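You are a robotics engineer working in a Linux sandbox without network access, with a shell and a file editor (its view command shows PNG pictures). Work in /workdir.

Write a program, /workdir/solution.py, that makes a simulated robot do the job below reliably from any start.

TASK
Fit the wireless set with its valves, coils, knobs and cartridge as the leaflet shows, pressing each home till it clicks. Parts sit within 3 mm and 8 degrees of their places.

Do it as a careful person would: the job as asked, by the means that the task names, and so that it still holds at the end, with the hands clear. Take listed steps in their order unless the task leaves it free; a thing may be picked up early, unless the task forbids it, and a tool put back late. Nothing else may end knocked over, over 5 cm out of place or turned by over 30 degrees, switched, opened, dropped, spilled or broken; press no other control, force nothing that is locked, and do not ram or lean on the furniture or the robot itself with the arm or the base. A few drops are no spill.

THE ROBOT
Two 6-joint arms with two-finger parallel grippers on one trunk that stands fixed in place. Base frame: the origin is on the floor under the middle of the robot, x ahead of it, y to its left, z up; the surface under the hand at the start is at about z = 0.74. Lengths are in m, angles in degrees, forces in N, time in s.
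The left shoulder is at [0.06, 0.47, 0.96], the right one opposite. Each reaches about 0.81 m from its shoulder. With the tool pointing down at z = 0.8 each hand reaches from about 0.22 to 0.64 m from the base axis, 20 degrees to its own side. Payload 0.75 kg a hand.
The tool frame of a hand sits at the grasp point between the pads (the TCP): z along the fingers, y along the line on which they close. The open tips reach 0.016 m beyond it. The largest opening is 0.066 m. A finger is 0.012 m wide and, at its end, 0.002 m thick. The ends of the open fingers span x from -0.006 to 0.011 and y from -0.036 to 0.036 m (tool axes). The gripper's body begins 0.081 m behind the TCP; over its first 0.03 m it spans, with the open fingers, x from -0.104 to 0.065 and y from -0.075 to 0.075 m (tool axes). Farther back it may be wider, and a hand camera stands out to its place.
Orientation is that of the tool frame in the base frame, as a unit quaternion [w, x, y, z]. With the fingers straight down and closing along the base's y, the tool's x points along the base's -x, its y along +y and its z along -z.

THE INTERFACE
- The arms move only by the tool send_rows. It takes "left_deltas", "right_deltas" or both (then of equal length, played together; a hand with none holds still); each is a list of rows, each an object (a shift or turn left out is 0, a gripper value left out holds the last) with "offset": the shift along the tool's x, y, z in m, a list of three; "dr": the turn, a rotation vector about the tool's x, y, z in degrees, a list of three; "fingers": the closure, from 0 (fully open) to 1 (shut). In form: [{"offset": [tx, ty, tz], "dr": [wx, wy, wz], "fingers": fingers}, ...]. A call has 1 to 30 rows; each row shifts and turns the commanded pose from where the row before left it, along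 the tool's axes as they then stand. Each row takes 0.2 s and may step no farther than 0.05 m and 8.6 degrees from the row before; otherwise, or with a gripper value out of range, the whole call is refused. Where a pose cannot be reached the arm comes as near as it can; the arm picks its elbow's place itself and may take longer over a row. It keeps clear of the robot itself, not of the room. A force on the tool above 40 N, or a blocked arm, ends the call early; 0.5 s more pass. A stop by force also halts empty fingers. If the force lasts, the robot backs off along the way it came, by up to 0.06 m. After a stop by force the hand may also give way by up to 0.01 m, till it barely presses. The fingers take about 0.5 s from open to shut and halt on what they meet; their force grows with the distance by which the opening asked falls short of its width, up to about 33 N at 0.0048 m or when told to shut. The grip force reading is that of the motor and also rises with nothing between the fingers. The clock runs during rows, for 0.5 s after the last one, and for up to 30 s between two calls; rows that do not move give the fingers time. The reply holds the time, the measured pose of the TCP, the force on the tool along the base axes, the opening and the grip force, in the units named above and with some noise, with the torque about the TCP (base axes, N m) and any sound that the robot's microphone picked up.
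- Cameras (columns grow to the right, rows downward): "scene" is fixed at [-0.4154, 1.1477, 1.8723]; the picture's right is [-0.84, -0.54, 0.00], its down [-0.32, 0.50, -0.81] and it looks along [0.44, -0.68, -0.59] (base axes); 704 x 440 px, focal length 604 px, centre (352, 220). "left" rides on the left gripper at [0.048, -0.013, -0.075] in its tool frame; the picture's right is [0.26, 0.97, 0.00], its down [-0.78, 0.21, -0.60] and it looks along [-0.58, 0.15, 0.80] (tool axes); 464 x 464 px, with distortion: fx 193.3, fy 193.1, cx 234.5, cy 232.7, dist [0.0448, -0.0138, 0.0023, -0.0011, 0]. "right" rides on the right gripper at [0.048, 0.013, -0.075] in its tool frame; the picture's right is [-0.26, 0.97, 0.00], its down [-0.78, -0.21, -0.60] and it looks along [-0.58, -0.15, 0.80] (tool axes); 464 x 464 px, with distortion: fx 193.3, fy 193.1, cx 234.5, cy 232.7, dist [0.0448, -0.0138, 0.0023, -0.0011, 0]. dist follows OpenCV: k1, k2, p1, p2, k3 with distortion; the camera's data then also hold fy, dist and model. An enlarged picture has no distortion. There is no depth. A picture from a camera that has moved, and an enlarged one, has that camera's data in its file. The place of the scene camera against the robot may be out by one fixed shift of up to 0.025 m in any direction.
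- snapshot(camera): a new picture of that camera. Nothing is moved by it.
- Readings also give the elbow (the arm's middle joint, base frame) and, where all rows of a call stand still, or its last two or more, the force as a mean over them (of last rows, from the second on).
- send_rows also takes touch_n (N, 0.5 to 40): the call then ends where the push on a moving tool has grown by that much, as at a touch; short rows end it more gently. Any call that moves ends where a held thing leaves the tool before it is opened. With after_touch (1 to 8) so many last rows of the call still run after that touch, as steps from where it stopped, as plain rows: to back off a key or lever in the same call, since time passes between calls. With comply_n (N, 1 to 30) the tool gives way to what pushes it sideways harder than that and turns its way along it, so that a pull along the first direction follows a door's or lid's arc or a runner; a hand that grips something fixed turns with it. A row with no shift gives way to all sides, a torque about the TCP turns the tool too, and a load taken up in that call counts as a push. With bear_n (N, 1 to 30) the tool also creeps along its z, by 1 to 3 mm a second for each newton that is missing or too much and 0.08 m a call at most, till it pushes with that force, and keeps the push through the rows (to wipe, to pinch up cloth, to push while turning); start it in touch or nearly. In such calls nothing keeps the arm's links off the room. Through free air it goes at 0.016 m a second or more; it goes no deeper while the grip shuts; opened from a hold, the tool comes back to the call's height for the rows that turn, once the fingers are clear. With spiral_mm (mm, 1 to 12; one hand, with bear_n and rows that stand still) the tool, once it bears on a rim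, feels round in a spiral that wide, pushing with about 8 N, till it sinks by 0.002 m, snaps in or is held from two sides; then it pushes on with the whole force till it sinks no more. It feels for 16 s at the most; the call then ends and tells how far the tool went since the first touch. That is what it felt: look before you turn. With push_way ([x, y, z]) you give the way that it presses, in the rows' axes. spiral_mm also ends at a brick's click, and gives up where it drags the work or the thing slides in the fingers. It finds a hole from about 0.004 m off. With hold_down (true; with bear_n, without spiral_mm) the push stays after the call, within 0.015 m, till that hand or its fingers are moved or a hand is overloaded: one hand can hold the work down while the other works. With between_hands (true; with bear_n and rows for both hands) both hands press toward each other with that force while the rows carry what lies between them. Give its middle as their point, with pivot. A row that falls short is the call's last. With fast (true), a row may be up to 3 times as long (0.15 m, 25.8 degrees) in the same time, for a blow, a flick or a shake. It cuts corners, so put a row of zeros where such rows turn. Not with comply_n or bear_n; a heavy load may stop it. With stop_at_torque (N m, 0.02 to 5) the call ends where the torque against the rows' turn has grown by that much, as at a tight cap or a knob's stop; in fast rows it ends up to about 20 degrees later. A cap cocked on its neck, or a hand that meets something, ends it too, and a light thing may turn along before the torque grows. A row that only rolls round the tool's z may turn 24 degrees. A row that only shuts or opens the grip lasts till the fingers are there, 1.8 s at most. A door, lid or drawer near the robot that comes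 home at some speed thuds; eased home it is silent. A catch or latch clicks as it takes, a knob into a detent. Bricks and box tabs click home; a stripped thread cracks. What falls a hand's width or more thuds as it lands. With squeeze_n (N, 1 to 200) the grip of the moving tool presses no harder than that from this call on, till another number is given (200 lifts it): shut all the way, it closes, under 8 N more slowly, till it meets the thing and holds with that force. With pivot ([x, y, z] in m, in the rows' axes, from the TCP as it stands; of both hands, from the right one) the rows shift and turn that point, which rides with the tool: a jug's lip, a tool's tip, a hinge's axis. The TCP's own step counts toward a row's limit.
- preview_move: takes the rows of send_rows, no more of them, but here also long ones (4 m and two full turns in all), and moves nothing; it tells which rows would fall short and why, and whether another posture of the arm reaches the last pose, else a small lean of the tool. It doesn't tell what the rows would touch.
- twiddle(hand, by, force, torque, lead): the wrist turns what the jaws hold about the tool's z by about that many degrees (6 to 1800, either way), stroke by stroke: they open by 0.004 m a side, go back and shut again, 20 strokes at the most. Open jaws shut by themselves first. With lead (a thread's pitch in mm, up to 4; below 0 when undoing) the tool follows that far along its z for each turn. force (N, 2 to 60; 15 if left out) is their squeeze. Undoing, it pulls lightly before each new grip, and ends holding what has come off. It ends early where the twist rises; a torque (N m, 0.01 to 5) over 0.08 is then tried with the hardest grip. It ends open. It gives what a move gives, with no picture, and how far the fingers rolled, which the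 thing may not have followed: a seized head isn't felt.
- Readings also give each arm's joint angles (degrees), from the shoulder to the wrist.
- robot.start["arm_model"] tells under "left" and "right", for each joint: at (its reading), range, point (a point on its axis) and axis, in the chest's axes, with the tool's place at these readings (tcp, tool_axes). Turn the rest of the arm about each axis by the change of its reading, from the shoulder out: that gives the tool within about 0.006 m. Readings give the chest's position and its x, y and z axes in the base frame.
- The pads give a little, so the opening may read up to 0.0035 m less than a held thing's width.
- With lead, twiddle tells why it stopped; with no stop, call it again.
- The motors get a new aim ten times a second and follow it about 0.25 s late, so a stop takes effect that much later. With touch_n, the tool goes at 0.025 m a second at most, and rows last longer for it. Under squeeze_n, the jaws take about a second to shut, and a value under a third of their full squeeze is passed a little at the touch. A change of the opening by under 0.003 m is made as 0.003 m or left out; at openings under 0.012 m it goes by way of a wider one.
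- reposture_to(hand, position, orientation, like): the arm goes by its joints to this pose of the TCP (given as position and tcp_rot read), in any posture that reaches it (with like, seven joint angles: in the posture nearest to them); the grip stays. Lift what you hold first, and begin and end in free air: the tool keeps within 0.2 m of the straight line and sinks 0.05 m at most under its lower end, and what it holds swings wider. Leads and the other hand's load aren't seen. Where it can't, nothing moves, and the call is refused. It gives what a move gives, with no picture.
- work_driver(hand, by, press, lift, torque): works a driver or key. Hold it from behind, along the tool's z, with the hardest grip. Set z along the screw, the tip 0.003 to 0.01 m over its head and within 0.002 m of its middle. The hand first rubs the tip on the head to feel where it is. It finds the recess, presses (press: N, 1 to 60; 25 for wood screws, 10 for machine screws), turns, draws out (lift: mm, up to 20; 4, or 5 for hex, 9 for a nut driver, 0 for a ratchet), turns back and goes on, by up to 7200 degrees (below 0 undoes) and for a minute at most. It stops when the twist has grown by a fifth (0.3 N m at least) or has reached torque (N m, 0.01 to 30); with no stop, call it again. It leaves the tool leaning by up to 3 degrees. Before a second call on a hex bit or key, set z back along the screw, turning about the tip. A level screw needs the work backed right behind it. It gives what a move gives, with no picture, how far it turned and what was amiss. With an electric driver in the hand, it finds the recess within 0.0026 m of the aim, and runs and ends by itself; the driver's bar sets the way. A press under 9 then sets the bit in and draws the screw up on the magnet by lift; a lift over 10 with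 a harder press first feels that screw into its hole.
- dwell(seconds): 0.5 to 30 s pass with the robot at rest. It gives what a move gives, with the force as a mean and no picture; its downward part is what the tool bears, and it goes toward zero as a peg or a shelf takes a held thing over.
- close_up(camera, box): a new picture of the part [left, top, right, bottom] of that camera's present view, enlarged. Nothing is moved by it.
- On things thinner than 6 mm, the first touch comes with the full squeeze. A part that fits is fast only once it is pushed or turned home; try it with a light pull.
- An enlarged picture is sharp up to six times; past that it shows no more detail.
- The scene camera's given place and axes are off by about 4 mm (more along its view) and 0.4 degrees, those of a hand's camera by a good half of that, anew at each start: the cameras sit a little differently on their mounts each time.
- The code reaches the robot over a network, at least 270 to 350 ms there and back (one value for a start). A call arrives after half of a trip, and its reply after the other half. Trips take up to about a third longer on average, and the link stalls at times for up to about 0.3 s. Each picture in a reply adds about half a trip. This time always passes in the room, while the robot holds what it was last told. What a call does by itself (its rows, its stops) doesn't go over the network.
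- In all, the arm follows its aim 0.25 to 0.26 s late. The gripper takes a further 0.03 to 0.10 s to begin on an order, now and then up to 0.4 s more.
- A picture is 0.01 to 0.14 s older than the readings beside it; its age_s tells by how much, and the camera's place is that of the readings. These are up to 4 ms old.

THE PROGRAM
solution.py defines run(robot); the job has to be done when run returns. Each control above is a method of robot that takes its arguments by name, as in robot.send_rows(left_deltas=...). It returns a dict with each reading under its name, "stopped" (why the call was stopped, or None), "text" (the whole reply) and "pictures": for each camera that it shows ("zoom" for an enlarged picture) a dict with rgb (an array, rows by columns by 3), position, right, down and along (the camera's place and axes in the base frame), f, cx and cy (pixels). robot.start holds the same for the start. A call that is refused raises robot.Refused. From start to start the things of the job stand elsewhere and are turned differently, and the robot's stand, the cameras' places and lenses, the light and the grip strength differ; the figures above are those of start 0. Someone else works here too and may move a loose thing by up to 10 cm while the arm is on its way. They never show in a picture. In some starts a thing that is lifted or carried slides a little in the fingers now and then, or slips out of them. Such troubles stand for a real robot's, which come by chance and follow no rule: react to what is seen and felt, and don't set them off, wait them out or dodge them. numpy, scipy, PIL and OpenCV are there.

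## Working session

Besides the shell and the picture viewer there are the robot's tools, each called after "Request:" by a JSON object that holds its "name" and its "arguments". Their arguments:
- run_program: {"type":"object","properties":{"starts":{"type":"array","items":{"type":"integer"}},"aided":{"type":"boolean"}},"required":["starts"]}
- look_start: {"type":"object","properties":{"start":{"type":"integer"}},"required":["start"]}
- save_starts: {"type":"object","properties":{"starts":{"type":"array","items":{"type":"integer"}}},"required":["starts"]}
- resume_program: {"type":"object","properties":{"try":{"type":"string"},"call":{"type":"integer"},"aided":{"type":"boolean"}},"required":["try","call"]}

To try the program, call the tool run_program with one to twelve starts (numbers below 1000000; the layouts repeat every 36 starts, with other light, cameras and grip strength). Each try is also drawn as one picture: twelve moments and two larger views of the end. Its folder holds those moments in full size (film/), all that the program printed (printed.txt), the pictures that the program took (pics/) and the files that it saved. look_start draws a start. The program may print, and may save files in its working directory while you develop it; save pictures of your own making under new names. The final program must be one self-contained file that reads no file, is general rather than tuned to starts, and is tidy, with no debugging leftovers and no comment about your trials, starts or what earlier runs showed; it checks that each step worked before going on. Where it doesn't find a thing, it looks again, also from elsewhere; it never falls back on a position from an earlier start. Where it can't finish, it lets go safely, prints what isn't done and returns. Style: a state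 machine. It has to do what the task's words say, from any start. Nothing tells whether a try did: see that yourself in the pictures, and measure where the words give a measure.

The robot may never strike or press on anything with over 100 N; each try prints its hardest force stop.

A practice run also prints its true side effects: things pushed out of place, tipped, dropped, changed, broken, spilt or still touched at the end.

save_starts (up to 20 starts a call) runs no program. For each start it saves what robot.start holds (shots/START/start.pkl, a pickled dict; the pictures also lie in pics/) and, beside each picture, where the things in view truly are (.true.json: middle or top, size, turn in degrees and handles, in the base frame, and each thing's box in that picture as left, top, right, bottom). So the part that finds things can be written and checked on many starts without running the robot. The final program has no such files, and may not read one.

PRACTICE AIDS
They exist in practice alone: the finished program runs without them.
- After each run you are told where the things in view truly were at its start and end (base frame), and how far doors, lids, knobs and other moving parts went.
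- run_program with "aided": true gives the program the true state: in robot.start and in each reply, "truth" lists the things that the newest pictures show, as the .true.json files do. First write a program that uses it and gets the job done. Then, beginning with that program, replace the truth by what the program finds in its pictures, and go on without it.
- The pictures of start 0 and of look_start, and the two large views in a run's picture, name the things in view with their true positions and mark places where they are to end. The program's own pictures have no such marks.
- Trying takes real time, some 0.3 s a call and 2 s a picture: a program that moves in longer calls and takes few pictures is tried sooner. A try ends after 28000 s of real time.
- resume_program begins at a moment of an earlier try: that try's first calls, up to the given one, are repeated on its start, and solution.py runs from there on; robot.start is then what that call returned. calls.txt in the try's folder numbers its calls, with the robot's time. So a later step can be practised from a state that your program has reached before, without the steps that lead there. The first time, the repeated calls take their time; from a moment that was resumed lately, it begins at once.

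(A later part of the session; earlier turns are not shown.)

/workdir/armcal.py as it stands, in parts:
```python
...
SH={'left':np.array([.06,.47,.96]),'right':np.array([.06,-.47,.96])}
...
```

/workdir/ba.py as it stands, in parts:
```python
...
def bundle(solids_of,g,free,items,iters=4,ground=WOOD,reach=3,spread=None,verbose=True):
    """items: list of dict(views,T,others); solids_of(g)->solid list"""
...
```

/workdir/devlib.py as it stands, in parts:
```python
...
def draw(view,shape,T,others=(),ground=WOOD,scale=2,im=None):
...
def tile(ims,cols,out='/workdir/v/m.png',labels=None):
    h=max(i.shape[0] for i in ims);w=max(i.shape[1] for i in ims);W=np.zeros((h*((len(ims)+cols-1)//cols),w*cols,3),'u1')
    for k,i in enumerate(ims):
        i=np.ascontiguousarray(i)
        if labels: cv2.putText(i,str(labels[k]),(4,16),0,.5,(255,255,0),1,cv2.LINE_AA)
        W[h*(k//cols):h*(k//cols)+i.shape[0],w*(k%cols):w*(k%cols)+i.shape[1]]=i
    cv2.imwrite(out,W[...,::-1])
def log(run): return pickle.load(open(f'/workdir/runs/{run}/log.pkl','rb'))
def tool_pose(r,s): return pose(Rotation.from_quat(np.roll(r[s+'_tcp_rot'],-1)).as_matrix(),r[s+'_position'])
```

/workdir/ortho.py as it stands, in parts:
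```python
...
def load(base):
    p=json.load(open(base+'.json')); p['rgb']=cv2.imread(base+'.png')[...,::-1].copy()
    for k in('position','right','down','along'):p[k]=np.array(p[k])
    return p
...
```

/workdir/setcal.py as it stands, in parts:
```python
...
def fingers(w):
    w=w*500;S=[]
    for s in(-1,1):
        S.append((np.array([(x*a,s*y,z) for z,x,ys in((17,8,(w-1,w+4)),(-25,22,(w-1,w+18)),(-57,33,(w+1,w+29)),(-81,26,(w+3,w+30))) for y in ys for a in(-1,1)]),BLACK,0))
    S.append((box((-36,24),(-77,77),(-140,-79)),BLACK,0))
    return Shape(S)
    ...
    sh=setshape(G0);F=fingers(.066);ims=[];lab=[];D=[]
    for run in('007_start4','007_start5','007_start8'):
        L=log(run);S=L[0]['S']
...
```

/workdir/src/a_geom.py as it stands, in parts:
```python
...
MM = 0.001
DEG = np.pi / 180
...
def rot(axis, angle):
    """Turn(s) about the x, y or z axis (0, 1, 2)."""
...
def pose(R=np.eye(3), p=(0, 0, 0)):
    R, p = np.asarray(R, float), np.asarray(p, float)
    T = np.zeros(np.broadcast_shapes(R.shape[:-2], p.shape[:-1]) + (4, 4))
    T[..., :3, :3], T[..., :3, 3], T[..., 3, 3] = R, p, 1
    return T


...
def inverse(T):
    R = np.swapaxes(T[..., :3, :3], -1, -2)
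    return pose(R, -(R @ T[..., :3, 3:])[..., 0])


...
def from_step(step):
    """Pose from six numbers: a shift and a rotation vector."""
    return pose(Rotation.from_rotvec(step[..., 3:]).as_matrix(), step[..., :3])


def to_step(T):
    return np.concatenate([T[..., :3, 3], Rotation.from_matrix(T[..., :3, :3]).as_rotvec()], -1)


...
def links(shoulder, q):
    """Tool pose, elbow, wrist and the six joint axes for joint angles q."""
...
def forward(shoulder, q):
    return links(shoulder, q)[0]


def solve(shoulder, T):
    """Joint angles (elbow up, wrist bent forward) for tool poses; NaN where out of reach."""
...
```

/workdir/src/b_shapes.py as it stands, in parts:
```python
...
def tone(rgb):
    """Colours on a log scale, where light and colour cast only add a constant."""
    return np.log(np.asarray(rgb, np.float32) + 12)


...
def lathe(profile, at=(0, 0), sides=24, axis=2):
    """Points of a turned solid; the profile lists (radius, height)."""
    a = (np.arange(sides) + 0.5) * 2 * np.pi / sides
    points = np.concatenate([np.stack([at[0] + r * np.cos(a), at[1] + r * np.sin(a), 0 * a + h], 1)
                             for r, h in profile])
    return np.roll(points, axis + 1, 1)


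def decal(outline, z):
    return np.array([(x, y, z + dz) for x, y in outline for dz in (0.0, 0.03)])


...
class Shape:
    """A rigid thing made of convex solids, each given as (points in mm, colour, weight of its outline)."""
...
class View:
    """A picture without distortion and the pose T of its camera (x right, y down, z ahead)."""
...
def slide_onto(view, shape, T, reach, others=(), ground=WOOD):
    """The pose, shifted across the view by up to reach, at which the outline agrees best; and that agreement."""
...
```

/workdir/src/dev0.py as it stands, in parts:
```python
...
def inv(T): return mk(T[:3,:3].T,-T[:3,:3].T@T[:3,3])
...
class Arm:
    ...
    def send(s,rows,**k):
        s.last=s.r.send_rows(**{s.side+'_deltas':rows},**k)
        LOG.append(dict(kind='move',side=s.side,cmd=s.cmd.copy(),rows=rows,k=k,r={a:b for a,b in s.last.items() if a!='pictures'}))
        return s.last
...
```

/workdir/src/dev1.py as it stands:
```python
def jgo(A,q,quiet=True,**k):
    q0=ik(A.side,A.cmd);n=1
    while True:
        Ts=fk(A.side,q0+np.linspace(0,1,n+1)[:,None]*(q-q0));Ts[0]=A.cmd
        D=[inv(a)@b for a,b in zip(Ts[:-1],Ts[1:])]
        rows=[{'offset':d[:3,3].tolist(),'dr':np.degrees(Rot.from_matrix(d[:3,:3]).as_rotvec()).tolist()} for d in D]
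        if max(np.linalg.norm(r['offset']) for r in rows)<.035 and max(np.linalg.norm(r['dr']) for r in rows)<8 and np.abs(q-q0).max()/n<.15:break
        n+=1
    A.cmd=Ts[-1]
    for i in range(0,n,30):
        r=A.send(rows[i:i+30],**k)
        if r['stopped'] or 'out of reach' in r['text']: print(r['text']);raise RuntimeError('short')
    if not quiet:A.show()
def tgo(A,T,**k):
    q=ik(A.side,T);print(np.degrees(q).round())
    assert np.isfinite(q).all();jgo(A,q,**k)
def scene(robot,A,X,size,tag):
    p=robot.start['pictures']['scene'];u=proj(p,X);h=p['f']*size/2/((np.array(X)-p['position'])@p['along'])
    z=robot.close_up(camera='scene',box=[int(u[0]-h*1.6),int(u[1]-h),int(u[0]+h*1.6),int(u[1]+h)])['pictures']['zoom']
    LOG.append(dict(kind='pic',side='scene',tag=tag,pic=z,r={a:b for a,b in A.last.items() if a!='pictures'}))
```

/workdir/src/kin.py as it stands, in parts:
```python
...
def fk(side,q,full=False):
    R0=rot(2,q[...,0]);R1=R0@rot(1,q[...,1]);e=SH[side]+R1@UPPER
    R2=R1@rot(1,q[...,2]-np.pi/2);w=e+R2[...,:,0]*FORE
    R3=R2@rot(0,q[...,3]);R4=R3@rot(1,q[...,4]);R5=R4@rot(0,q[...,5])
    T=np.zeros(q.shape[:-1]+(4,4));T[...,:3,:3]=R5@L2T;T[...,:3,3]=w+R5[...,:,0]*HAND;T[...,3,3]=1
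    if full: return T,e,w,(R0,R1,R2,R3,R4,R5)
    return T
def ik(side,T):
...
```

View /workdir/v/m.png

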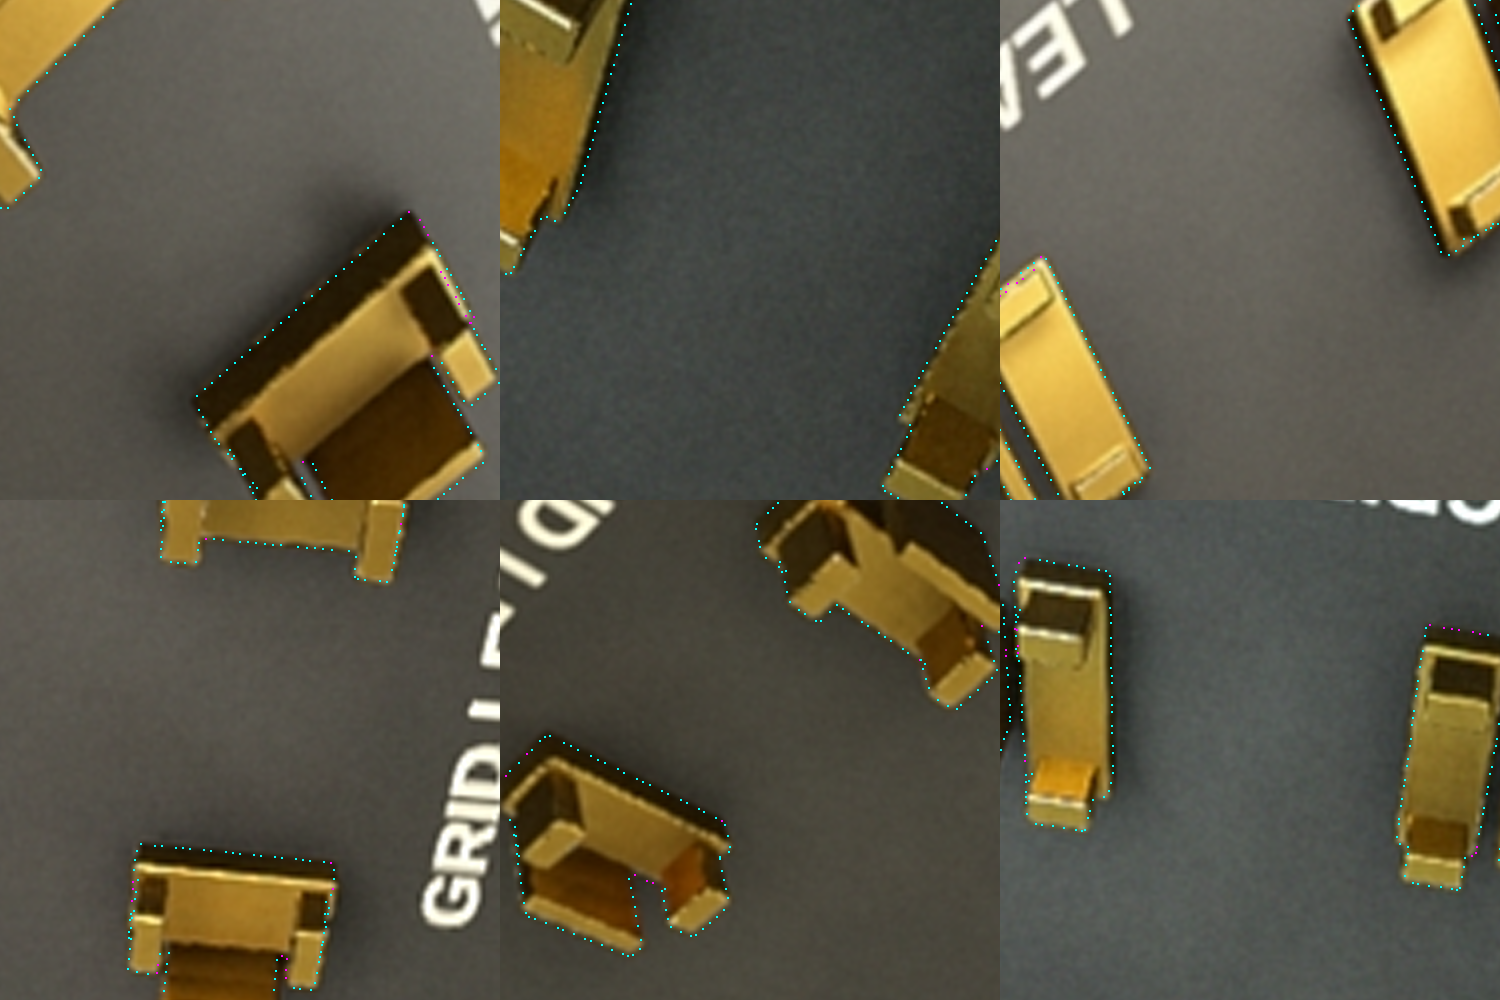

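```bash
cd /workdir
cat > partcal.py <<'E'
from ba import *
from setcal import fingers
F=fingers(.066)
GV=dict(br=15,bh=22,pp=7,pr=1.6,pl=12,pt=3,n0=12.5,r1=19,z1=55,z0=48,r0=18.5,r2=14.5,z2=72,r3=11.5,z3=81,r4=5,z4=87.5)
def valve(g):
    g=type('G',(),g)
    S=[(lathe([(g.br,0),(g.br,g.bh)],sides=32),BAKELITE,1)]
    S+=[(lathe([(g.pr*.3,-g.pl),(g.pr,g.pt-g.pl),(g.pr,0)],(a*g.pp,b*g.pp),10),tone((215,170,40)),1) for a in(-1,1) for b in(-1,1)]
    S.append((lathe([(g.n0,g.bh),(g.r0,g.z0),(g.r1,g.z1),(g.r2,g.z2)]),GLASS,.4))
    S.append((lathe([(g.r2,g.z2),(g.r3,g.z3),(g.r4,g.z4)]),GLASS,0))
    return S
GC=dict(rr=25.5,ri=11.5,rw=9,rz=42,px=8,py=16,ph=16,pp=9,pr=1.6,pl=11,pt=3)
def coil(g):
    g=type('G',(),g)
    S=[(lathe([(g.rr,-g.rw),(g.rr,g.rw)],(0,g.rz),32,0),RED,1),(box((-g.px,g.px),(-g.py,g.py),(0,g.ph)),BLACK,1)]
    S+=[(lathe([(g.pr*.3,-g.pl),(g.pr,g.pt-g.pl),(g.pr,0)],(0,b*g.pp),10),tone((215,170,40)),1) for b in(-1,1)]
    return S
GK=dict(sr=28,sh=3,gr=15,gh=23,t0=22.5,t1=26.5,t2=20,tw=.45,tz=3.05)
def knob(g):
    g=type('G',(),g)
    S=[(lathe([(g.sr,0),(g.sr,g.sh)],sides=36),BLACK,1),(lathe([(g.gr,g.sh),(g.gr,g.gh)]),BLACK,1)]
    S+=[(decal([(r,w) for r in(g.t0 if k%3 else g.t2,g.t1) for w in(-g.tw,g.tw)],g.tz)@rot(2,k*10*DEG).T,IVORY,1) for k in range(36)]
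    return S
GF=dict(r=5.5,cr=6,c0=14,c1=23)
def cart(g):
    g=type('G',(),g)
    return [(lathe([(g.r,-g.c0),(g.r,g.c0)],axis=0),YELLOW,1)]+[(lathe([(g.cr,s*g.c0),(g.cr,s*g.c1)],axis=0),STEEL,1) for s in(-1,1)]
L=[e for e in log('005_start2') if e['kind']=='pic']
def init(sh,e,X,c,Rs):
    v=View(e['pic']);O=[(F,tool_pose(e['r'],e['side']))]
    C=sorted([slide_onto(v,sh,pose(R,X-R@c),.02,O) for R in Rs],key=lambda t:-t[1])[:8]
    fs=[Fit([v],sh,T,[.015]*3+[.1]*3,O,reach=.005) for T,_ in C];fs=[Fit([v],sh,f.T,[.015]*3+[.1]*3,O,reach=.003) for f in fs]
    f=max(fs,key=lambda f:f.support*f.count**.3);return dict(views=[v],T=f.T,others=O)
if __name__=='__main__':
  ims=[]
  def do(fn,G,free,items):
    g=bundle(fn,G,free.split(),items,iters=7,reach=5);ims.extend(draw(d['views'][0],Shape(fn(g)),d['T'],d['others'],scale=1) for d in items)
  Y=np.arange(0,360,12)*DEG
  do(knob,GK,'sh gr gh t0 t1 t2 tw tz',[init(Shape(knob(GK)),L[i],[.451,.088,.74],[0,0,0],[rot(2,a*DEG) for a in range(0,30,3)]) for i in(0,1)])
  do(coil,GC,'rz px py ph pp pr pl',[init(Shape(coil(GC)),L[i],[.347,.101,.749],[0,0,.028],[rot(2,a)@rot(1,91*DEG) for a in Y]) for i in(2,3)])
  do(cart,GF,'r cr c0',[init(Shape(cart(GF)),L[10],[.57,-.333,.746],[0,0,0],[rot(2,a) for a in Y])])
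  do(valve,GV,'br bh pp pr pl n0 r2 z2',[init(Shape(valve(GV)),L[i],X,[0,0,.038],[rot(2,a)@rot(1,86*DEG)@rot(2,b*DEG) for a in Y for b in(0,22,45,67)]) for i,X in((6,[.432,-.327,.758]),(8,[.331,-.389,.758]),(9,[.331,-.389,.758]))])
  tile(ims,4)
E
time python partcal.py
```

```text
0 sup 0.737 
1 sup 0.771 
2 sup 0.765 
3 sup 0.765 
4 sup 0.765 
5 sup 0.767 {'sh': 0.23, 'gr': 15.34, 'gh': 18.91, 't0': 22.36, 't1': 26.72, 't2': 18.86, 'tw': 0.54, 'tz': 0.45}
6 sup 0.766 {'sh': 0.22, 'gr': 15.34, 'gh': 18.9, 't0': 22.36, 't1': 26.72, 't2': 18.84, 'tw': 0.54, 'tz': 0.45}
sd {'sh': 0.21, 'gr': 0.05, 'gh': 0.19, 't0': 0.03, 't1': 0.04, 't2': 0.18, 'tw': 0.01, 'tz': 0.16}
0 sup 0.714 
1 sup 0.719 
2 sup 0.728 
3 sup 0.723 
4 sup 0.719 
5 sup 0.727 {'rz': 41.3, 'px': 7.79, 'py': 16.02, 'ph': 15.54, 'pp': 8.82, 'pr': 1.74, 'pl': 11.34}
6 sup 0.728 {'rz': 41.23, 'px': 7.77, 'py': 16.03, 'ph': 15.46, 'pp': 8.82, 'pr': 1.74, 'pl': 11.46}
sd {'rz': 0.11, 'px': 0.09, 'py': 0.06, 'ph': 0.15, 'pp': 0.04, 'pr': 0.04, 'pl': 0.24}
0 sup 0.568 
1 sup 0.646 
2 sup 0.637 
3 sup 0.629 
4 sup 0.631 
5 sup 0.628 {'r': 5.34, 'cr': 6.17, 'c0': 14.38}
6 sup 0.633 {'r': 5.34, 'cr': 6.17, 'c0': 14.38}
sd {'r': 0.07, 'cr': 0.09, 'c0': 0.09}
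0 sup 0.590 
1 sup 0.608 
2 sup 0.624 
3 sup 0.625 
4 sup 0.631 
5 sup 0.632 {'br': 14.86, 'bh': 21.06, 'pp': 6.92, 'pr': 1.68, 'pl': 12.03, 'n0': 12.5, 'r2': 14.5, 'z2': 71.45}
6 sup 0.639 {'br': 14.86, 'bh': 21.06, 'pp': 6.93, 'pr': 1.68, 'pl': 12.04, 'n0': 12.5, 'r2': 14.5, 'z2': 71.41}
sd {'br': 0.11, 'bh': 0.16, 'pp': 0.06, 'pr': 0.03, 'pl': 0.22, 'n0': 3.16, 'r2': 3.16, 'z2': 0.84}
real	0m8.599s
user	0m11.156s
sys	0m0.112s
```

View /workdir/v/m.png

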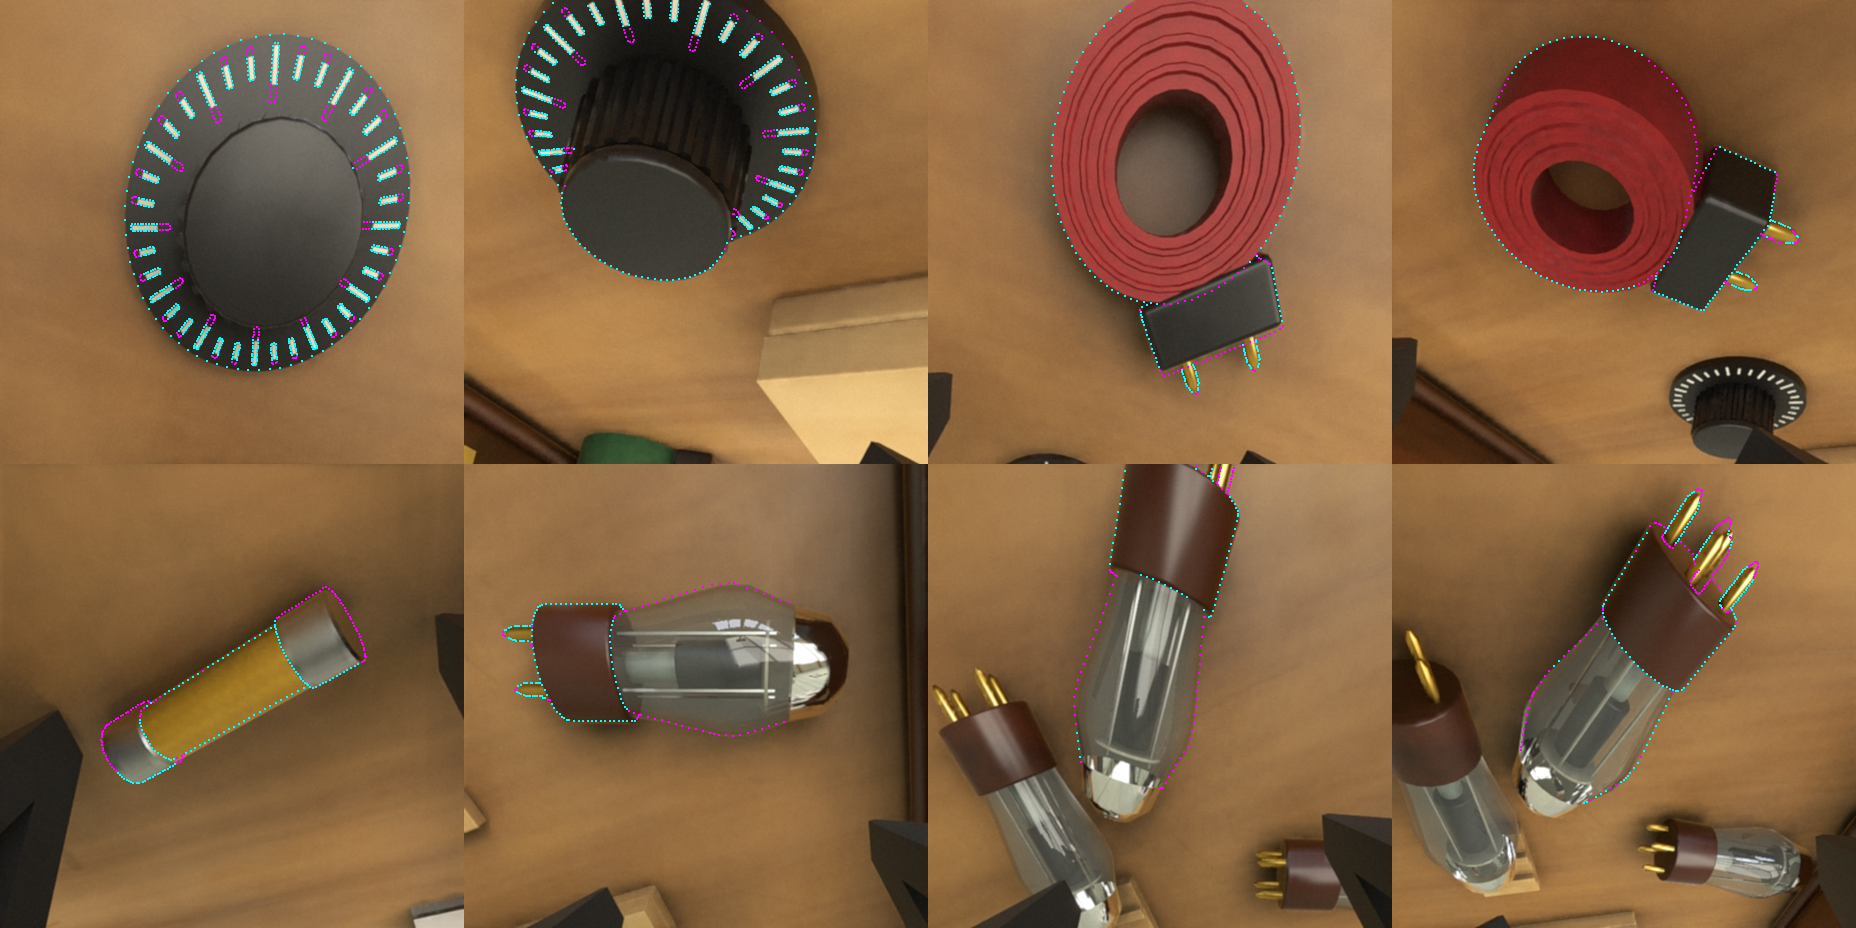

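```bash
cd /workdir
cat > t.py <<'E'
from devlib import *
SG={'left':np.array([-1,1,1,-1,1,-1.]),'right':np.ones(6)}
O=[];zs=[];Cs={'left':[],'right':[]};ext=[]
for i in range(36):
    s=pickle.load(open(f'shots/{i}/start.pkl','rb'))
    for side in SG:
        q=np.delete(s[side+'_joint angles'],2)*DEG*SG[side]
        T=forward(np.zeros(3),q);O.append((np.array(s[side+'_position'])-T[:3,3])*[1,1 if side=='left' else -1,1])
        Cs[side].append(to_step(inverse(tool_pose(s,side))@View(s['pictures'][side]).T))
    th=sum([json.load(open(f))['things'] for f in glob.glob(f'shots/{i}/pics/*.true.json')],[])
    zs+= [t['foot_top_z'][0] for t in th if t['name']=='wireless set'];ext+=[t['centre'] for t in th if any(k in t['name'] for k in('valve','coil','knob','cartr')) and 'block' not in t['name']]
O=np.array(O);print(O.mean(0)*1e3,O.std(0)*1e3,set(zs));ext=np.array(ext);print(ext.min(0),ext.max(0))
for k,v in Cs.items(): v=np.array(v)/np.r_[[MM]*3,[DEG]*3];print(k,v.mean(0),v.std(0))
print(s.keys());print({k:v for k,v in s['pictures']['left'].items() if k!='rgb'});print(s['text'][:1500])
L=log('007_start4');print(L[5]['r']['text']);print({k:v for k,v in [e for e in L if e['kind']=='pic'][3]['pic'].items() if k!='rgb'})
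E
python t.py
```

```text
[ 60.084 469.975 959.972] [0.219 0.205 0.258] {0.74}
[ 0.208 -0.679  0.746] [0.704 0.452 0.774]
left [ 47.725 -12.634 -73.925 -31.145 -23.96   72.411] [0.668 0.707 0.224 0.066 0.092 0.072]
right [ 47.715  12.642 -74.995 -25.697 -33.353 100.829] [0.234 0.228 0.155 0.091 0.076 0.067]
dict_keys(['stopped', 'text', 'time', 'left_position', 'left_tcp_rot', 'left_wrist_force', 'left_wrist_torque', 'left_width', 'left_grip_force', 'left_joint angles', 'left_elbow', 'right_position', 'right_tcp_rot', 'right_wrist_force', 'right_wrist_torque', 'right_width', 'right_grip_force', 'right_joint angles', 'right_elbow', 'chest position', 'chest axes', 'pictures', 'arm_model'])
{'position': array([ 0.242, -0.023,  1.049]), 'right': array([-0.249,  0.968,  0.025]), 'down': array([0.783, 0.186, 0.593]), 'along': array([ 0.57 ,  0.168, -0.805]), 'f': 193.3, 'cx': 234.5, 'cy': 232.7, 'fy': 193.1, 'dist': array([ 0.045, -0.014,  0.002, -0.001,  0.   ]), 'model': 'radial', 'age_s': 0.049}
time: 0.0
left_position: [0.2879, -0.0095, 0.9749]
left_tcp_rot: [-0.005, 0.004, 1.0, 0.011]
left_wrist_force: [0.4, -0.1, 0.3]
left_wrist_torque: [-0.06, -0.03, -0.05]
left_width: 0.066
left_grip_force: 0.1
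left_joint angles: [64.6, 39.5, 0.0, 46.5, 0.0, 95.5, 64.1]
left_elbow: [0.162, 0.2559, 1.1539]
right_position: [0.3297, -0.3268, 1.0172]
right_tcp_rot: [-0.008, -0.001, 1.0, -0.005]
right_wrist_force: [0.9, 0.6, 0.8]
right_wrist_torque: [0.03, -0.05, -0.01]
right_width: 0.066
right_grip_force: 0.0
right_joint angles: [28.0, -8.8, 0.0, 108.1, 0.0, 81.7, 27.8]
right_elbow: [0.072, -0.464, 1.2662]
chest position: [0.0001, 0.0002, 0.96]
chest axes: [[1.0, -0.0002, 0.0], [0.0002, 1.0, 0.0], [0.0, 0.0, 1.0]]
time: 15.8
left_position: [0.3742, -0.0057, 0.8926]
left_tcp_rot: [0.249, 0.848, 0.279, -0.375]
left_wrist_force: [-7.1, 6.2, 1.3]
left_mean force: [-7.48, 6.39, 1.21]
left_wrist_torque: [0.08, -0.01, -0.04]
left_width: 0.0659
left_grip_force: 0.0
left_joint angles: [40.2, 47.5, 0.0, 63.5, 55.7, 76.1, -121.4]
left_elbow: [0.2601, 0.3009, 1.1191]
right_position: [0.3167, -0.5157, 1.1379]
right_tcp_rot: [0.042, 0.088, 0.995, 0.005]
right_wrist_force: [4.1, -0.3, 2.8]
right_mean force: [4.0, 0.1, 2.72]
right_wrist_torque: [0.04, 0.04, -0.04]
right_width: 0.0659
right_grip_force: 0.1
right_joint angles: [-10.9, -19.9, 0.0, 95.5, 1.1, 99.8, -0.7]
right_elbow: [0.0152, -0.461, 1.2621]
left joints allow a turn about the tool's z of: [50.0, -290.0]
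chest position: [-0.0001, -0.0001, 0.96]
chest axes: [[1.0, 0.0, 0.0], [0.0, 1.0, 0.0], [0.0, 0.0, 1.0]]
{'position': array([0.405, 0.004, 0.971]), 'right': array([ 0.996,  0.013, -0.084]), 'down': array([ 0.08 , -0.483,  0.872]), 'along': array([-0.03 , -0.875, -0.483]), 'f': 432.3, 'cx': 230.5, 'cy': 445.1, 'age_s': 0.096}
```

```bash
cd /workdir && cat > t.py <<'E'
from devlib import *
np.set_printoptions(precision=5)
for run in('007_start4','007_start5'):
  L=log(run)
  for s in('left','right'):
    v=np.array([to_step(inverse(tool_pose(e['r'],s))@View(e['pic']).T) for e in L if e['kind']=='pic' and e['side']==s]);T=from_step(v.mean(0));v/=np.r_[[MM]*3,[DEG]*3];print(s,v.mean(0),v.std(0))
    print(T[:3,:3].T.round(4).tolist())
e=[e for e in L if e['kind']=='pic'][3];print(repr(e['pic']['position']),repr(e['pic']['right']))
E
python t.py
```

```text
left [ 48.6807  -12.38251 -74.24151 -31.12405 -24.00739  72.51946] [0.69228 0.54695 0.47522 0.0678  0.05302 0.0433 ]
[[0.2545, 0.9671, 0.0002], [-0.7762, 0.2044, -0.5965], [-0.5769, 0.1517, 0.8026]]
right [ 47.66958  12.59025 -74.88999 -25.6734  -33.40045 100.88398] [0.25666 0.28987 0.15962 0.04685 0.07056 0.05365]
[[-0.2576, 0.9663, -0.0001], [-0.7753, -0.2067, -0.5968], [-0.5767, -0.1536, 0.8024]]
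left [ 48.55865 -13.16039 -74.43716 -31.14553 -24.0036   72.45306] [0.56049 0.50908 0.29085 0.06526 0.04023 0.05287]
[[0.2556, 0.9668, 0.0003], [-0.7757, 0.2053, -0.5968], [-0.577, 0.1523, 0.8024]]
right [ 47.58175  12.74176 -74.92096 -25.68444 -33.39165 100.85117] [0.20849 0.21594 0.21323 0.06952 0.04088 0.04244]
[[-0.257, 0.9664, -0.0001], [-0.7754, -0.2063, -0.5969], [-0.5768, -0.1533, 0.8023]]
array([0.4405, 0.0509, 0.9714]) array([ 0.9959,  0.0176, -0.0893])
```

```bash
cd /workdir && cat > src/e5.py <<'E'
def run(robot):
    rng=np.random.default_rng(1);out=[]
    for s,sg in(('left',-1),('right',1)):
        A=Arm(robot,s)
        for q in (np.radians([sg*25,10,95,10,50,20]),np.radians([sg*5,15,65,-40,70,-60])):
            jgo(A,q);u=q.copy()
            for k in range(10):
                d=rng.choice([-1,1],6);u=q+np.radians(d*rng.uniform(.8,1.6,6))
                Ts=fk(s,ik(s,A.cmd)+np.linspace(0,1,5)[:,None]*(u-ik(s,A.cmd)))
                rows=[{'offset':D[:3,3].tolist(),'dr':np.degrees(Rot.from_matrix(D[:3,:3]).as_rotvec()).tolist()} for D in [inv(a)@b for a,b in zip(Ts[:-1],Ts[1:])]]
                A.cmd=Ts[-1];R=[A.send(rows)]
                for t in((.5,2,8) if k%5==0 else (.5,)): R.append(robot.dwell(seconds=t))
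                out.append((s,u,d,[{a:b for a,b in r.items() if a!='pictures'} for r in R]))
        jgo(A,np.radians([-sg*10,-20,95,0,100,0]))
    r=robot.close_up(camera='left',box=[0,0,464,464]);print(r.keys(),r['text'])
    pickle.dump(out,open('out.pkl','wb'))
E
cat src/a_geom.py src/kin.py src/dev0.py src/dev1.py src/e5.py > solution.py
```

```text
(no output)
```

Request:
{"name": "run_program", "arguments": {"starts": [8,9]}}

```text
start 8: the program ran to its end; ended at 239 s after 103 calls; force stops 0; side effects: none; picture: runs/008_start8/film.png
truly, at the start (base frame, m): wireless set middle [0.44, -0.046, 0.782], turned -90.0 degrees; radio valve middle [0.412, -0.513, 0.758], turned -128.0 degrees; radio valve middle [0.282, -0.211, 0.758], turned 41.0 degrees; radio valve middle [0.385, -0.437, 0.758], turned 102.0 degrees; red coil middle [0.365, 0.394, 0.749], turned 173.0 degrees; green coil middle [0.597, 0.008, 0.749], turned 15.0 degrees; tuning knob middle [0.388, 0.212, 0.751], turned 81.0 degrees; tuning knob middle [0.393, 0.304, 0.751], turned -5.0 degrees; yellow cartridge middle [0.586, -0.298, 0.746], turned -178.0 degrees; coil block middle [0.495, 0.264, 0.752], turned -90.0 degrees; cartridge rest middle [0.38, -0.346, 0.746], turned -90.0 degrees; valve block middle [0.485, -0.373, 0.752], turned -93.0 degrees
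truly, at the end (base frame, m): wireless set middle [0.44, -0.046, 0.782], turned -90.0 degrees; radio valve middle [0.412, -0.513, 0.758], turned -128.0 degrees; radio valve middle [0.282, -0.211, 0.758], turned 41.0 degrees; radio valve middle [0.385, -0.437, 0.758], turned 102.0 degrees; red coil middle [0.365, 0.394, 0.749], turned 173.0 degrees; green coil middle [0.597, 0.008, 0.749], turned 15.0 degrees; tuning knob middle [0.388, 0.212, 0.751], turned 81.0 degrees; tuning knob middle [0.393, 0.304, 0.751], turned -5.0 degrees; yellow cartridge middle [0.586, -0.298, 0.746], turned -178.0 degrees; cartridge rest middle [0.38, -0.346, 0.746], turned -90.0 degrees; valve block middle [0.485, -0.373, 0.752], turned -93.0 degrees
dict_keys(['stopped', 'text', '1.01 times; it has an f, cx and cy of its own', 'pictures']) 1.01 times; it has an f, cx and cy of its own

start 9: the program ran to its end; ended at 231 s after 103 calls; force stops 0; side effects: none; picture: runs/008_start9/film.png
truly, at the start (base frame, m): wireless set middle [0.44, -0.146, 0.782], turned -90.0 degrees; radio valve middle [0.635, -0.613, 0.758], turned -69.0 degrees; radio valve middle [0.604, -0.151, 0.758], turned -42.0 degrees; radio valve middle [0.386, -0.593, 0.758], turned 95.0 degrees; red coil middle [0.369, 0.278, 0.749], turned 77.0 degrees; green coil middle [0.29, 0.122, 0.749], turned -120.0 degrees; tuning knob middle [0.249, -0.107, 0.751], turned 55.0 degrees; tuning knob middle [0.604, 0.001, 0.751], turned 169.0 degrees; yellow cartridge middle [0.616, -0.249, 0.746], turned 142.0 degrees; coil block middle [0.495, 0.164, 0.752], turned -90.0 degrees; cartridge rest middle [0.38, -0.446, 0.746], turned -90.0 degrees; valve block middle [0.562, -0.491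, 0.752], turned -85.0 degrees
truly, at the end (base frame, m): wireless set middle [0.44, -0.146, 0.782], turned -90.0 degrees; radio valve middle [0.635, -0.613, 0.758], turned -69.0 degrees; radio valve middle [0.604, -0.151, 0.758], turned -42.0 degrees; radio valve middle [0.386, -0.593, 0.758], turned 95.0 degrees; red coil middle [0.369, 0.278, 0.749], turned 77.0 degrees; green coil middle [0.29, 0.122, 0.749], turned -120.0 degrees; tuning knob middle [0.249, -0.107, 0.751], turned 55.0 degrees; tuning knob middle [0.604, 0.001, 0.751], turned 169.0 degrees; yellow cartridge middle [0.616, -0.249, 0.746], turned 142.0 degrees; cartridge rest middle [0.38, -0.446, 0.746], turned -90.0 degrees; wooden key middle [0.345, 0.643, 0.747], turned -85.0 degrees; wooden key middle [0.345, 0.699, 0.747], turned -89.0 degrees; wooden key middle [0.485, 0.643, 0.747], turned -88.0 degrees
dict_keys(['stopped', 'text', '1.01 times; it has an f, cx and cy of its own', 'pictures']) 1.01 times; it has an f, cx and cy of its own
```

```bash
cd /workdir && cat > t.py <<'E'
from devlib import *
from armcal import SH
np.set_printoptions(precision=2)
SG={'left':np.array([-1,1,1,-1,1,-1.]),'right':np.ones(6)}
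for run in('008_start8','008_start9'):
  O=pickle.load(open(f'runs/{run}/out.pkl','rb'))
  for b in range(0,40,10):
    s=O[b][0];rd=lambda r:np.delete(r[s+'_joint angles'],2)*SG[s]
    E=np.array([u/DEG-rd(R[0]) for _,u,d,R in O[b:b+10]]);E2=np.array([u/DEG-rd(R[1]) for _,u,d,R in O[b:b+10]]);U=np.array([u/DEG for _,u,d,R in O[b:b+10]]);dU=np.diff(U,axis=0,prepend=U[:1]);D=np.array([d for _,u,d,R in O[b:b+10]])
    up=np.where(dU>1.5,E2,np.nan);dn=np.where(dU<-1.5,E2,np.nan)
    print(run[-1],s[0],'half',(np.nanmean(up,0)-np.nanmean(dn,0))/2,'centre',(np.nanmean(up,0)+np.nanmean(dn,0))/2,'sd',np.sqrt((np.nanvar(up,0)+np.nanvar(dn,0))/2))
    if b in(0,30):
      for k in(0,5):
        R=O[b+k][3];print('    creep mm',[(np.array(r[s+'_position'])-R[0][s+'_position']).round(4)*1e3 for r in R[1:]],'q',rd(R[-1])-rd(R[0]),'e',E[k])
print(np.c_[dU,E2].round(2))
E
python t.py 2>&1 | grep -v Warn
```

```text
8 l half [0.4  0.6  0.51 0.25 0.08 0.53] centre [-0.12 -0.26 -0.27  0.84  0.03 -0.14] sd [0.04 0.06 0.   0.2  0.07 0.18]
    creep mm [array([-0.2,  0. , -0.5]), array([-0.6, -0.1, -1.2]), array([-1.3, -0.2, -2.5])] q [-0.1  0.1  0.3  0.1 -0.1 -0.1] e [-0.56  0.35  0.14  1.06 -0.23 -0.64]
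    creep mm [array([-0.6,  0.6, -1.8]), array([-0.3,  0.8, -1.8]), array([-0.2,  1.3, -1.8])] q [ 0.1  0.2 -0.2  0.   0.3  0.1] e [ 0.32  0.46 -0.35  0.63  0.15  0.34]
8 l half [0.3  0.64 0.27 0.16 0.11 0.29] centre [-0.46 -0.34 -0.4   0.92 -0.37 -0.39] sd [0.08 0.01 0.2  0.14 0.11 0.21]
8 r half [0.31 0.68 0.54 0.13 0.14 0.11] centre [ 0.18 -0.39 -0.13 -0.77 -0.24  0.55] sd [0.04 0.06 0.09 0.08 0.1  0.15]
8 r half [0.23 0.54 0.35 0.08 0.   0.22] centre [ 0.4  -0.52 -0.27 -1.27  0.11  0.2 ] sd [0.08 0.02 0.06 0.04 0.01 0.  ]
    creep mm [array([ 0.2, -0.1,  0.9]), array([0.4, 0.1, 1.7]), array([0.4, 0.6, 3.8])] q [ 0.1 -0.1 -0.4 -0.1 -0.1  0. ] e [ 0.9  -0.64 -0.77 -1.74 -0.2   0.31]
    creep mm [array([-0.1,  0.9, -0.1]), array([-0.2,  1.2, -0.2]), array([-0.3,  1.9, -0.3])] q [0.1 0.  0.2 0.  0.  0. ] e [ 0.85 -0.46 -0.17 -1.19  0.11  0.1 ]
9 l half [0.3  0.62 0.41 0.14 0.09 0.35] centre [-0.22  0.06 -0.67  0.92  0.15 -0.35] sd [0.06 0.07 0.   0.12 0.08 0.22]
    creep mm [array([-0.2,  0. , -0.3]), array([-0.5,  0.2, -0.9]), array([-1. , -0.2, -2.3])] q [-0.1  0.1  0.3  0.1 -0.1  0. ] e [-0.46  0.55 -0.06  1.06  0.07 -0.64]
    creep mm [array([ 0. ,  0.1, -0.5]), array([ 0. ,  0.3, -0.9]), array([ 0.3,  0.7, -2.2])] q [ 0.   0.2  0.1  0.  -0.1  0.1] e [ 0.12  0.86 -0.55  0.93  0.25 -0.06]
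9 l half [0.21 0.69 0.27 0.17 0.16 0.21] centre [-0.7  -0.19 -0.8   1.26 -0.07 -0.52] sd [0.09 0.08 0.09 0.15 0.12 0.2 ]
9 r half [0.26 0.66 0.43 0.06 0.21 0.31] centre [-0.02 -0.31  0.03  0.18 -0.24 -0.09] sd [0.04 0.03 0.16 0.07 0.14 0.09]
9 r half [ 0.22  0.54  0.4   0.17 -0.05  0.22] centre [ 0.22 -0.32  0.03 -0.69 -0.34  0.1 ] sd [0.03 0.02 0.09 0.05 0.06 0.  ]
    creep mm [array([ 0. , -0.1,  0.7]), array([-0.2,  0.2,  1.4]), array([-0.4,  0.8,  3.5])] q [ 0.1 -0.2 -0.1 -0.1 -0.2  0. ] e [ 0.4  -1.14 -0.07 -0.84 -0.6  -0.09]
    creep mm [array([0. , 0.1, 0. ]), array([0. , 0.3, 0. ]), array([0. , 0.9, 0. ])] q [0.1 0.  0.1 0.  0.  0. ] e [ 0.45 -0.26 -0.07 -0.49 -0.29 -0.1 ]
[[ 0.    0.    0.    0.    0.    0.    0.4  -1.14 -0.07 -0.74 -0.5  -0.09]
 [-2.8  -0.16  1.69  0.1   2.73 -0.64 -0.01 -0.99  0.53 -0.95 -0.47  0.17]
 [ 0.49  2.15  0.75  2.76  0.13  0.45  0.38  0.25  0.17 -0.58 -0.14  0.32]
 [ 1.84  0.39 -2.82 -2.52 -0.42 -0.18  0.42  0.14 -0.45 -0.8   0.14  0.14]
 [-1.87 -0.13 -0.   -0.1  -0.14  2.38 -0.04  0.01 -0.25 -0.6   0.    0.32]
 [ 1.7  -0.27  0.28  2.21 -2.59 -0.32  0.45 -0.26 -0.07 -0.49 -0.29 -0.1 ]
 [-1.69 -1.7   0.11 -1.93  0.33  0.64  0.06 -0.85 -0.06 -0.92  0.04  0.44]
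 [-0.56 -0.05 -0.58 -0.45  0.32 -0.14  0.1  -0.9  -0.55 -0.87 -0.04  0.3 ]
 [ 0.18 -0.28  2.68  0.49 -0.48 -2.32  0.28 -0.98  0.33 -0.77 -0.12 -0.12]
 [ 2.16  2.37 -2.33  2.27  2.62  0.19  0.44  0.19 -0.3  -0.5  -0.3   0.07]]
```

```bash
cd /workdir && cat > t.py <<'E'
from devlib import *
from armcal import SH
np.set_printoptions(precision=2)
SG={'left':np.array([-1,1,1,-1,1,-1.]),'right':np.ones(6)}
AE=[];AT=[]
for run in('008_start8','008_start9'):
  O=pickle.load(open(f'runs/{run}/out.pkl','rb'))
  for b in range(0,40,10):
    s=O[b][0];E=[];TAU=[]
    for _,u,d,R in O[b:b+10]:
      for r in R[1:]:
        q=np.delete(r[s+'_joint angles'],2)*SG[s]*DEG
        T,el,w,ax=links(SH[s],q);piv=np.array([SH[s],SH[s],el,w,w,w]);J=np.c_[np.cross(ax,T[:3,3]-piv),ax]
        E.append(u-q);TAU.append(J@np.r_[r.get(s+'_mean force',r[s+'_wrist_force']),r[s+'_wrist_torque']])
    E,TAU=np.array(E),np.array(TAU);P=np.array([np.polyfit(E[:,j],TAU[:,j],1) for j in range(6)])
    print(run[-1],s[0],'K',P[:,0].round(0),'zero at',-P[:,1]/P[:,0]/DEG,'corr',np.array([np.corrcoef(E[:,j],TAU[:,j])[0,1] for j in range(6)]),'tau sd',TAU.std(0))
    AE.append(E-E.mean(0));AT.append(TAU-TAU.mean(0))
AE=np.concatenate(AE);AT=np.concatenate(AT);K=np.linalg.lstsq(AE,AT,rcond=None)[0];print(K.T.round(1),(AT-AE@K).std(0));print(R[1]['text'])
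E
python t.py 2>&1 | grep -v Warn
```

```text
8 l K [ -35.  -71. -213.    7. -153.   -4.] zero at [-0.1  -0.12 -0.29  0.95 -0.1  -0.55] corr [-0.86 -0.76 -0.8   0.19 -0.47 -0.61] tau sd [0.25 0.83 1.22 0.16 0.72 0.05]
8 l K [ -54.  -61. -145.  -29.  -84.   -6.] zero at [-0.42 -0.44 -0.55  0.78 -0.3  -0.41] corr [-0.43 -0.69 -0.56 -0.47 -0.26 -0.34] tau sd [0.59 0.69 1.13 0.23 0.95 0.06]
8 r K [ -51.  -40. -188.   -7.  127.  -12.] zero at [ 0.28  0.26  0.04 -0.92 -0.42  0.58] corr [-0.81 -0.46 -0.89 -0.18  0.37 -0.66] tau sd [0.29 0.75 1.64 0.11 0.95 0.06]
8 r K [ -96.  -40. -292.  -58. -329.   -2.] zero at [ 0.59  0.05 -0.35 -1.31  0.04  0.93] corr [-0.58 -0.38 -0.85 -0.7  -0.59 -0.09] tau sd [0.73 0.68 1.41 0.26 1.16 0.05]
9 l K [ -49.  -77. -213.    3.  -43.   -7.] zero at [-0.25  0.04 -0.61  0.91 -0.15 -0.43] corr [-0.74 -0.78 -0.88  0.05 -0.16 -0.73] tau sd [0.29 0.87 1.08 0.12 0.63 0.05]
9 l K [ -78. -107. -237.  -38. -162.  -11.] zero at [-0.74 -0.01 -0.78  1.2  -0.05 -0.59] corr [-0.54 -0.82 -0.72 -0.42 -0.56 -0.52] tau sd [0.55 1.08 1.26 0.31 0.82 0.08]
9 r K [ -42.  -56. -230.   -2.   75.   -9.] zero at [ 0.08  0.19  0.03  0.97 -0.44  0.21] corr [-0.85 -0.62 -0.91 -0.05  0.31 -0.57] tau sd [0.23 0.81 1.39 0.1  0.79 0.08]
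9 r K [-108.  -55. -102.  -28.  -10.  -12.] zero at [ 0.39 -0.14 -0.22 -0.65 -2.46  0.16] corr [-0.52 -0.72 -0.5  -0.44 -0.04 -0.64] tau sd [0.62 0.67 0.98 0.18 0.85 0.06]
[[ -50.9  -15.7   19.7  -15.3   43.5   -5.5]
 [   2.4  -63.5 -114.   -25.1  -70.4   -3.2]
 [ -11.1   46.7 -225.7  -46.3 -186.4    7.5]
 [  -9.4   -2.4   -9.   -31.   -23.6  -15.3]
 [  -5.3   62.6 -123.7  -20.9 -129.8    6.5]
 [  -0.1   -0.8    1.   -14.3   -1.3  -12. ]] [0.36 0.23 0.53 0.15 0.35 0.03]
time: 227.2
left_position: [0.3141, 0.5179, 1.1377]
left_tcp_rot: [0.041, -0.091, 0.995, -0.009]
left_wrist_force: [0.4, -0.7, 0.1]
left_mean force: [0.07, 0.0, 0.04]
left_wrist_torque: [0.02, 0.0, 0.0]
left_width: 0.0659
left_grip_force: 0.1
left_joint angles: [-11.9, -20.2, 0.0, 95.9, 1.6, 99.8, -1.2]
left_elbow: [0.0132, 0.4598, 1.2621]
right_position: [0.5923, -0.5367, 1.1469]
right_tcp_rot: [0.053, -0.522, 0.754, -0.395]
right_wrist_force: [-8.6, -1.1, -4.7]
right_mean force: [-9.11, -1.61, -4.66]
right_wrist_torque: [-0.08, -0.05, 0.06]
right_width: 0.0659
right_grip_force: 0.0
right_joint angles: [5.5, 16.0, 0.0, 64.2, -38.2, 71.5, -60.9]
right_elbow: [0.1991, -0.457, 1.2321]
chest position: [0.0001, -0.0, 0.9597]
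chest axes: [[1.0, 0.0, 0.0], [0.0, 1.0, 0.0], [0.0, 0.0, 1.0]]
```

```bash
cd /workdir && cat > t.py <<'E'
from devlib import *
from armcal import SH
np.set_printoptions(precision=3)
SG={'left':np.array([-1,1,1,-1,1,-1.]),'right':np.ones(6)}
B=[]
for run in('008_start8','008_start9'):
  O=pickle.load(open(f'runs/{run}/out.pkl','rb'))
  for b in range(0,40,10):
    s=O[b][0];D=[]
    for _,u,d,R in O[b:b+10]:
      for r in R[1:]:
        q=np.delete(r[s+'_joint angles'],2)*SG[s]*DEG
        T,el,w,ax=links(SH[s],q);piv=np.array([SH[s],SH[s],el,w,w,w]);J=np.c_[np.cross(ax,T[:3,3]-piv),ax]
        D.append((u-q,J,np.r_[r.get(s+'_mean force',r[s+'_wrist_force']),r[s+'_wrist_torque']]))
    B.append([np.array(x) for x in zip(*D)])
def test(name,M,sl):
    X=[];Y=[]
    for E,J,W in B:
        x=np.array([M(j) for j in J])*(E-E.mean(0))[:,None,:];X.append(x.reshape(-1,6));Y.append((W[:,sl]-W[:,sl].mean(0)).ravel())
    X=np.concatenate(X);Y=np.concatenate(Y);k=np.linalg.lstsq(X,Y,rcond=None)[0];print(name,k.round(1),'res',(Y-X@k).std().round(3),'of',Y.std().round(3))
F=slice(0,3);Q=slice(3,6)
test('full',lambda J:np.linalg.inv(J)[F],F)
test('force only',lambda J:np.linalg.pinv(J[:,:3]),F)
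test('3 joints',lambda J:np.c_[np.linalg.inv(J[:3,:3]),np.zeros((3,3))],F)
for a in(.03,.1,.3,1): 
  for lam in(.01,.03,.1):
    S=np.diag([1,1,1,a,a,a]);M=lambda J:S@np.linalg.solve(S@J.T@J@S+lam**2*np.eye(6),S@J.T)
    test(f'{a} {lam}',lambda J:M(J)[F],F)
test('full T',lambda J:np.linalg.inv(J)[Q],Q)
test('wrist T',lambda J:np.c_[np.zeros((3,3)),np.linalg.inv(J[3:,3:])],Q)
test('axes T',lambda J:J[:,3:].T,Q)
E
python t.py 2>&1 | grep -v Warn
```

```text
full [-38.2 -98.8 -97.1 108.5 130.2 -15.6] res 1.359 of 2.81
force only [ -69.1 -132.9 -264.4  -90.5 -225.8   -0. ] res 1.496 of 2.81
3 joints [ -57.6  -97.6 -121.     0.     0.     0. ] res 1.718 of 2.81
0.03 0.01 [ -39.7 -111.  -118.7  126.7   87.   -13.9] res 1.488 of 2.81
0.03 0.03 [ -65.4 -137.2 -203.1 -196.3 -259.3  -42.9] res 1.414 of 2.81
0.03 0.1 [ -68.1 -146.8 -292.7 -104.5 -265.5 -190.6] res 1.503 of 2.81
0.1 0.01 [ -38.2 -100.8 -100.2  112.8  131.2  -16. ] res 1.371 of 2.81
0.1 0.03 [ -39.4 -111.9 -119.5  128.4  101.5  -15.3] res 1.47 of 2.81
0.1 0.1 [ -67.6 -151.3 -236.7 -193.2 -282.6  -45.4] res 1.47 of 2.81
0.3 0.01 [-38.2 -99.4 -98.  108.7 130.4 -15.7] res 1.361 of 2.81
0.3 0.03 [ -38.2 -104.1 -104.8  109.4  131.1  -16.1] res 1.374 of 2.81
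0.3 0.1 [ -44.  -136.1 -164.6   89.5   66.5  -13.7] res 1.525 of 2.81
1 0.01 [-38.2 -99.3 -97.7 108.2 130.3 -15.7] res 1.36 of 2.81
1 0.03 [ -38.2 -102.8 -102.6  105.4  130.8  -15.8] res 1.363 of 2.81
1 0.1 [ -40.7 -131.8 -151.6   80.2  121.5  -15.9] res 1.439 of 2.81
full T [ 2.1 -0.5  0.2 -3.8 -4.5 -3.4] res 0.058 of 0.063
wrist T [ 0.  -0.   0.  -4.8 -6.6 -5. ] res 0.057 of 0.063
axes T [  0.2   0.1   0.3 -14.3  -6.6  -9.8] res 0.053 of 0.063
```

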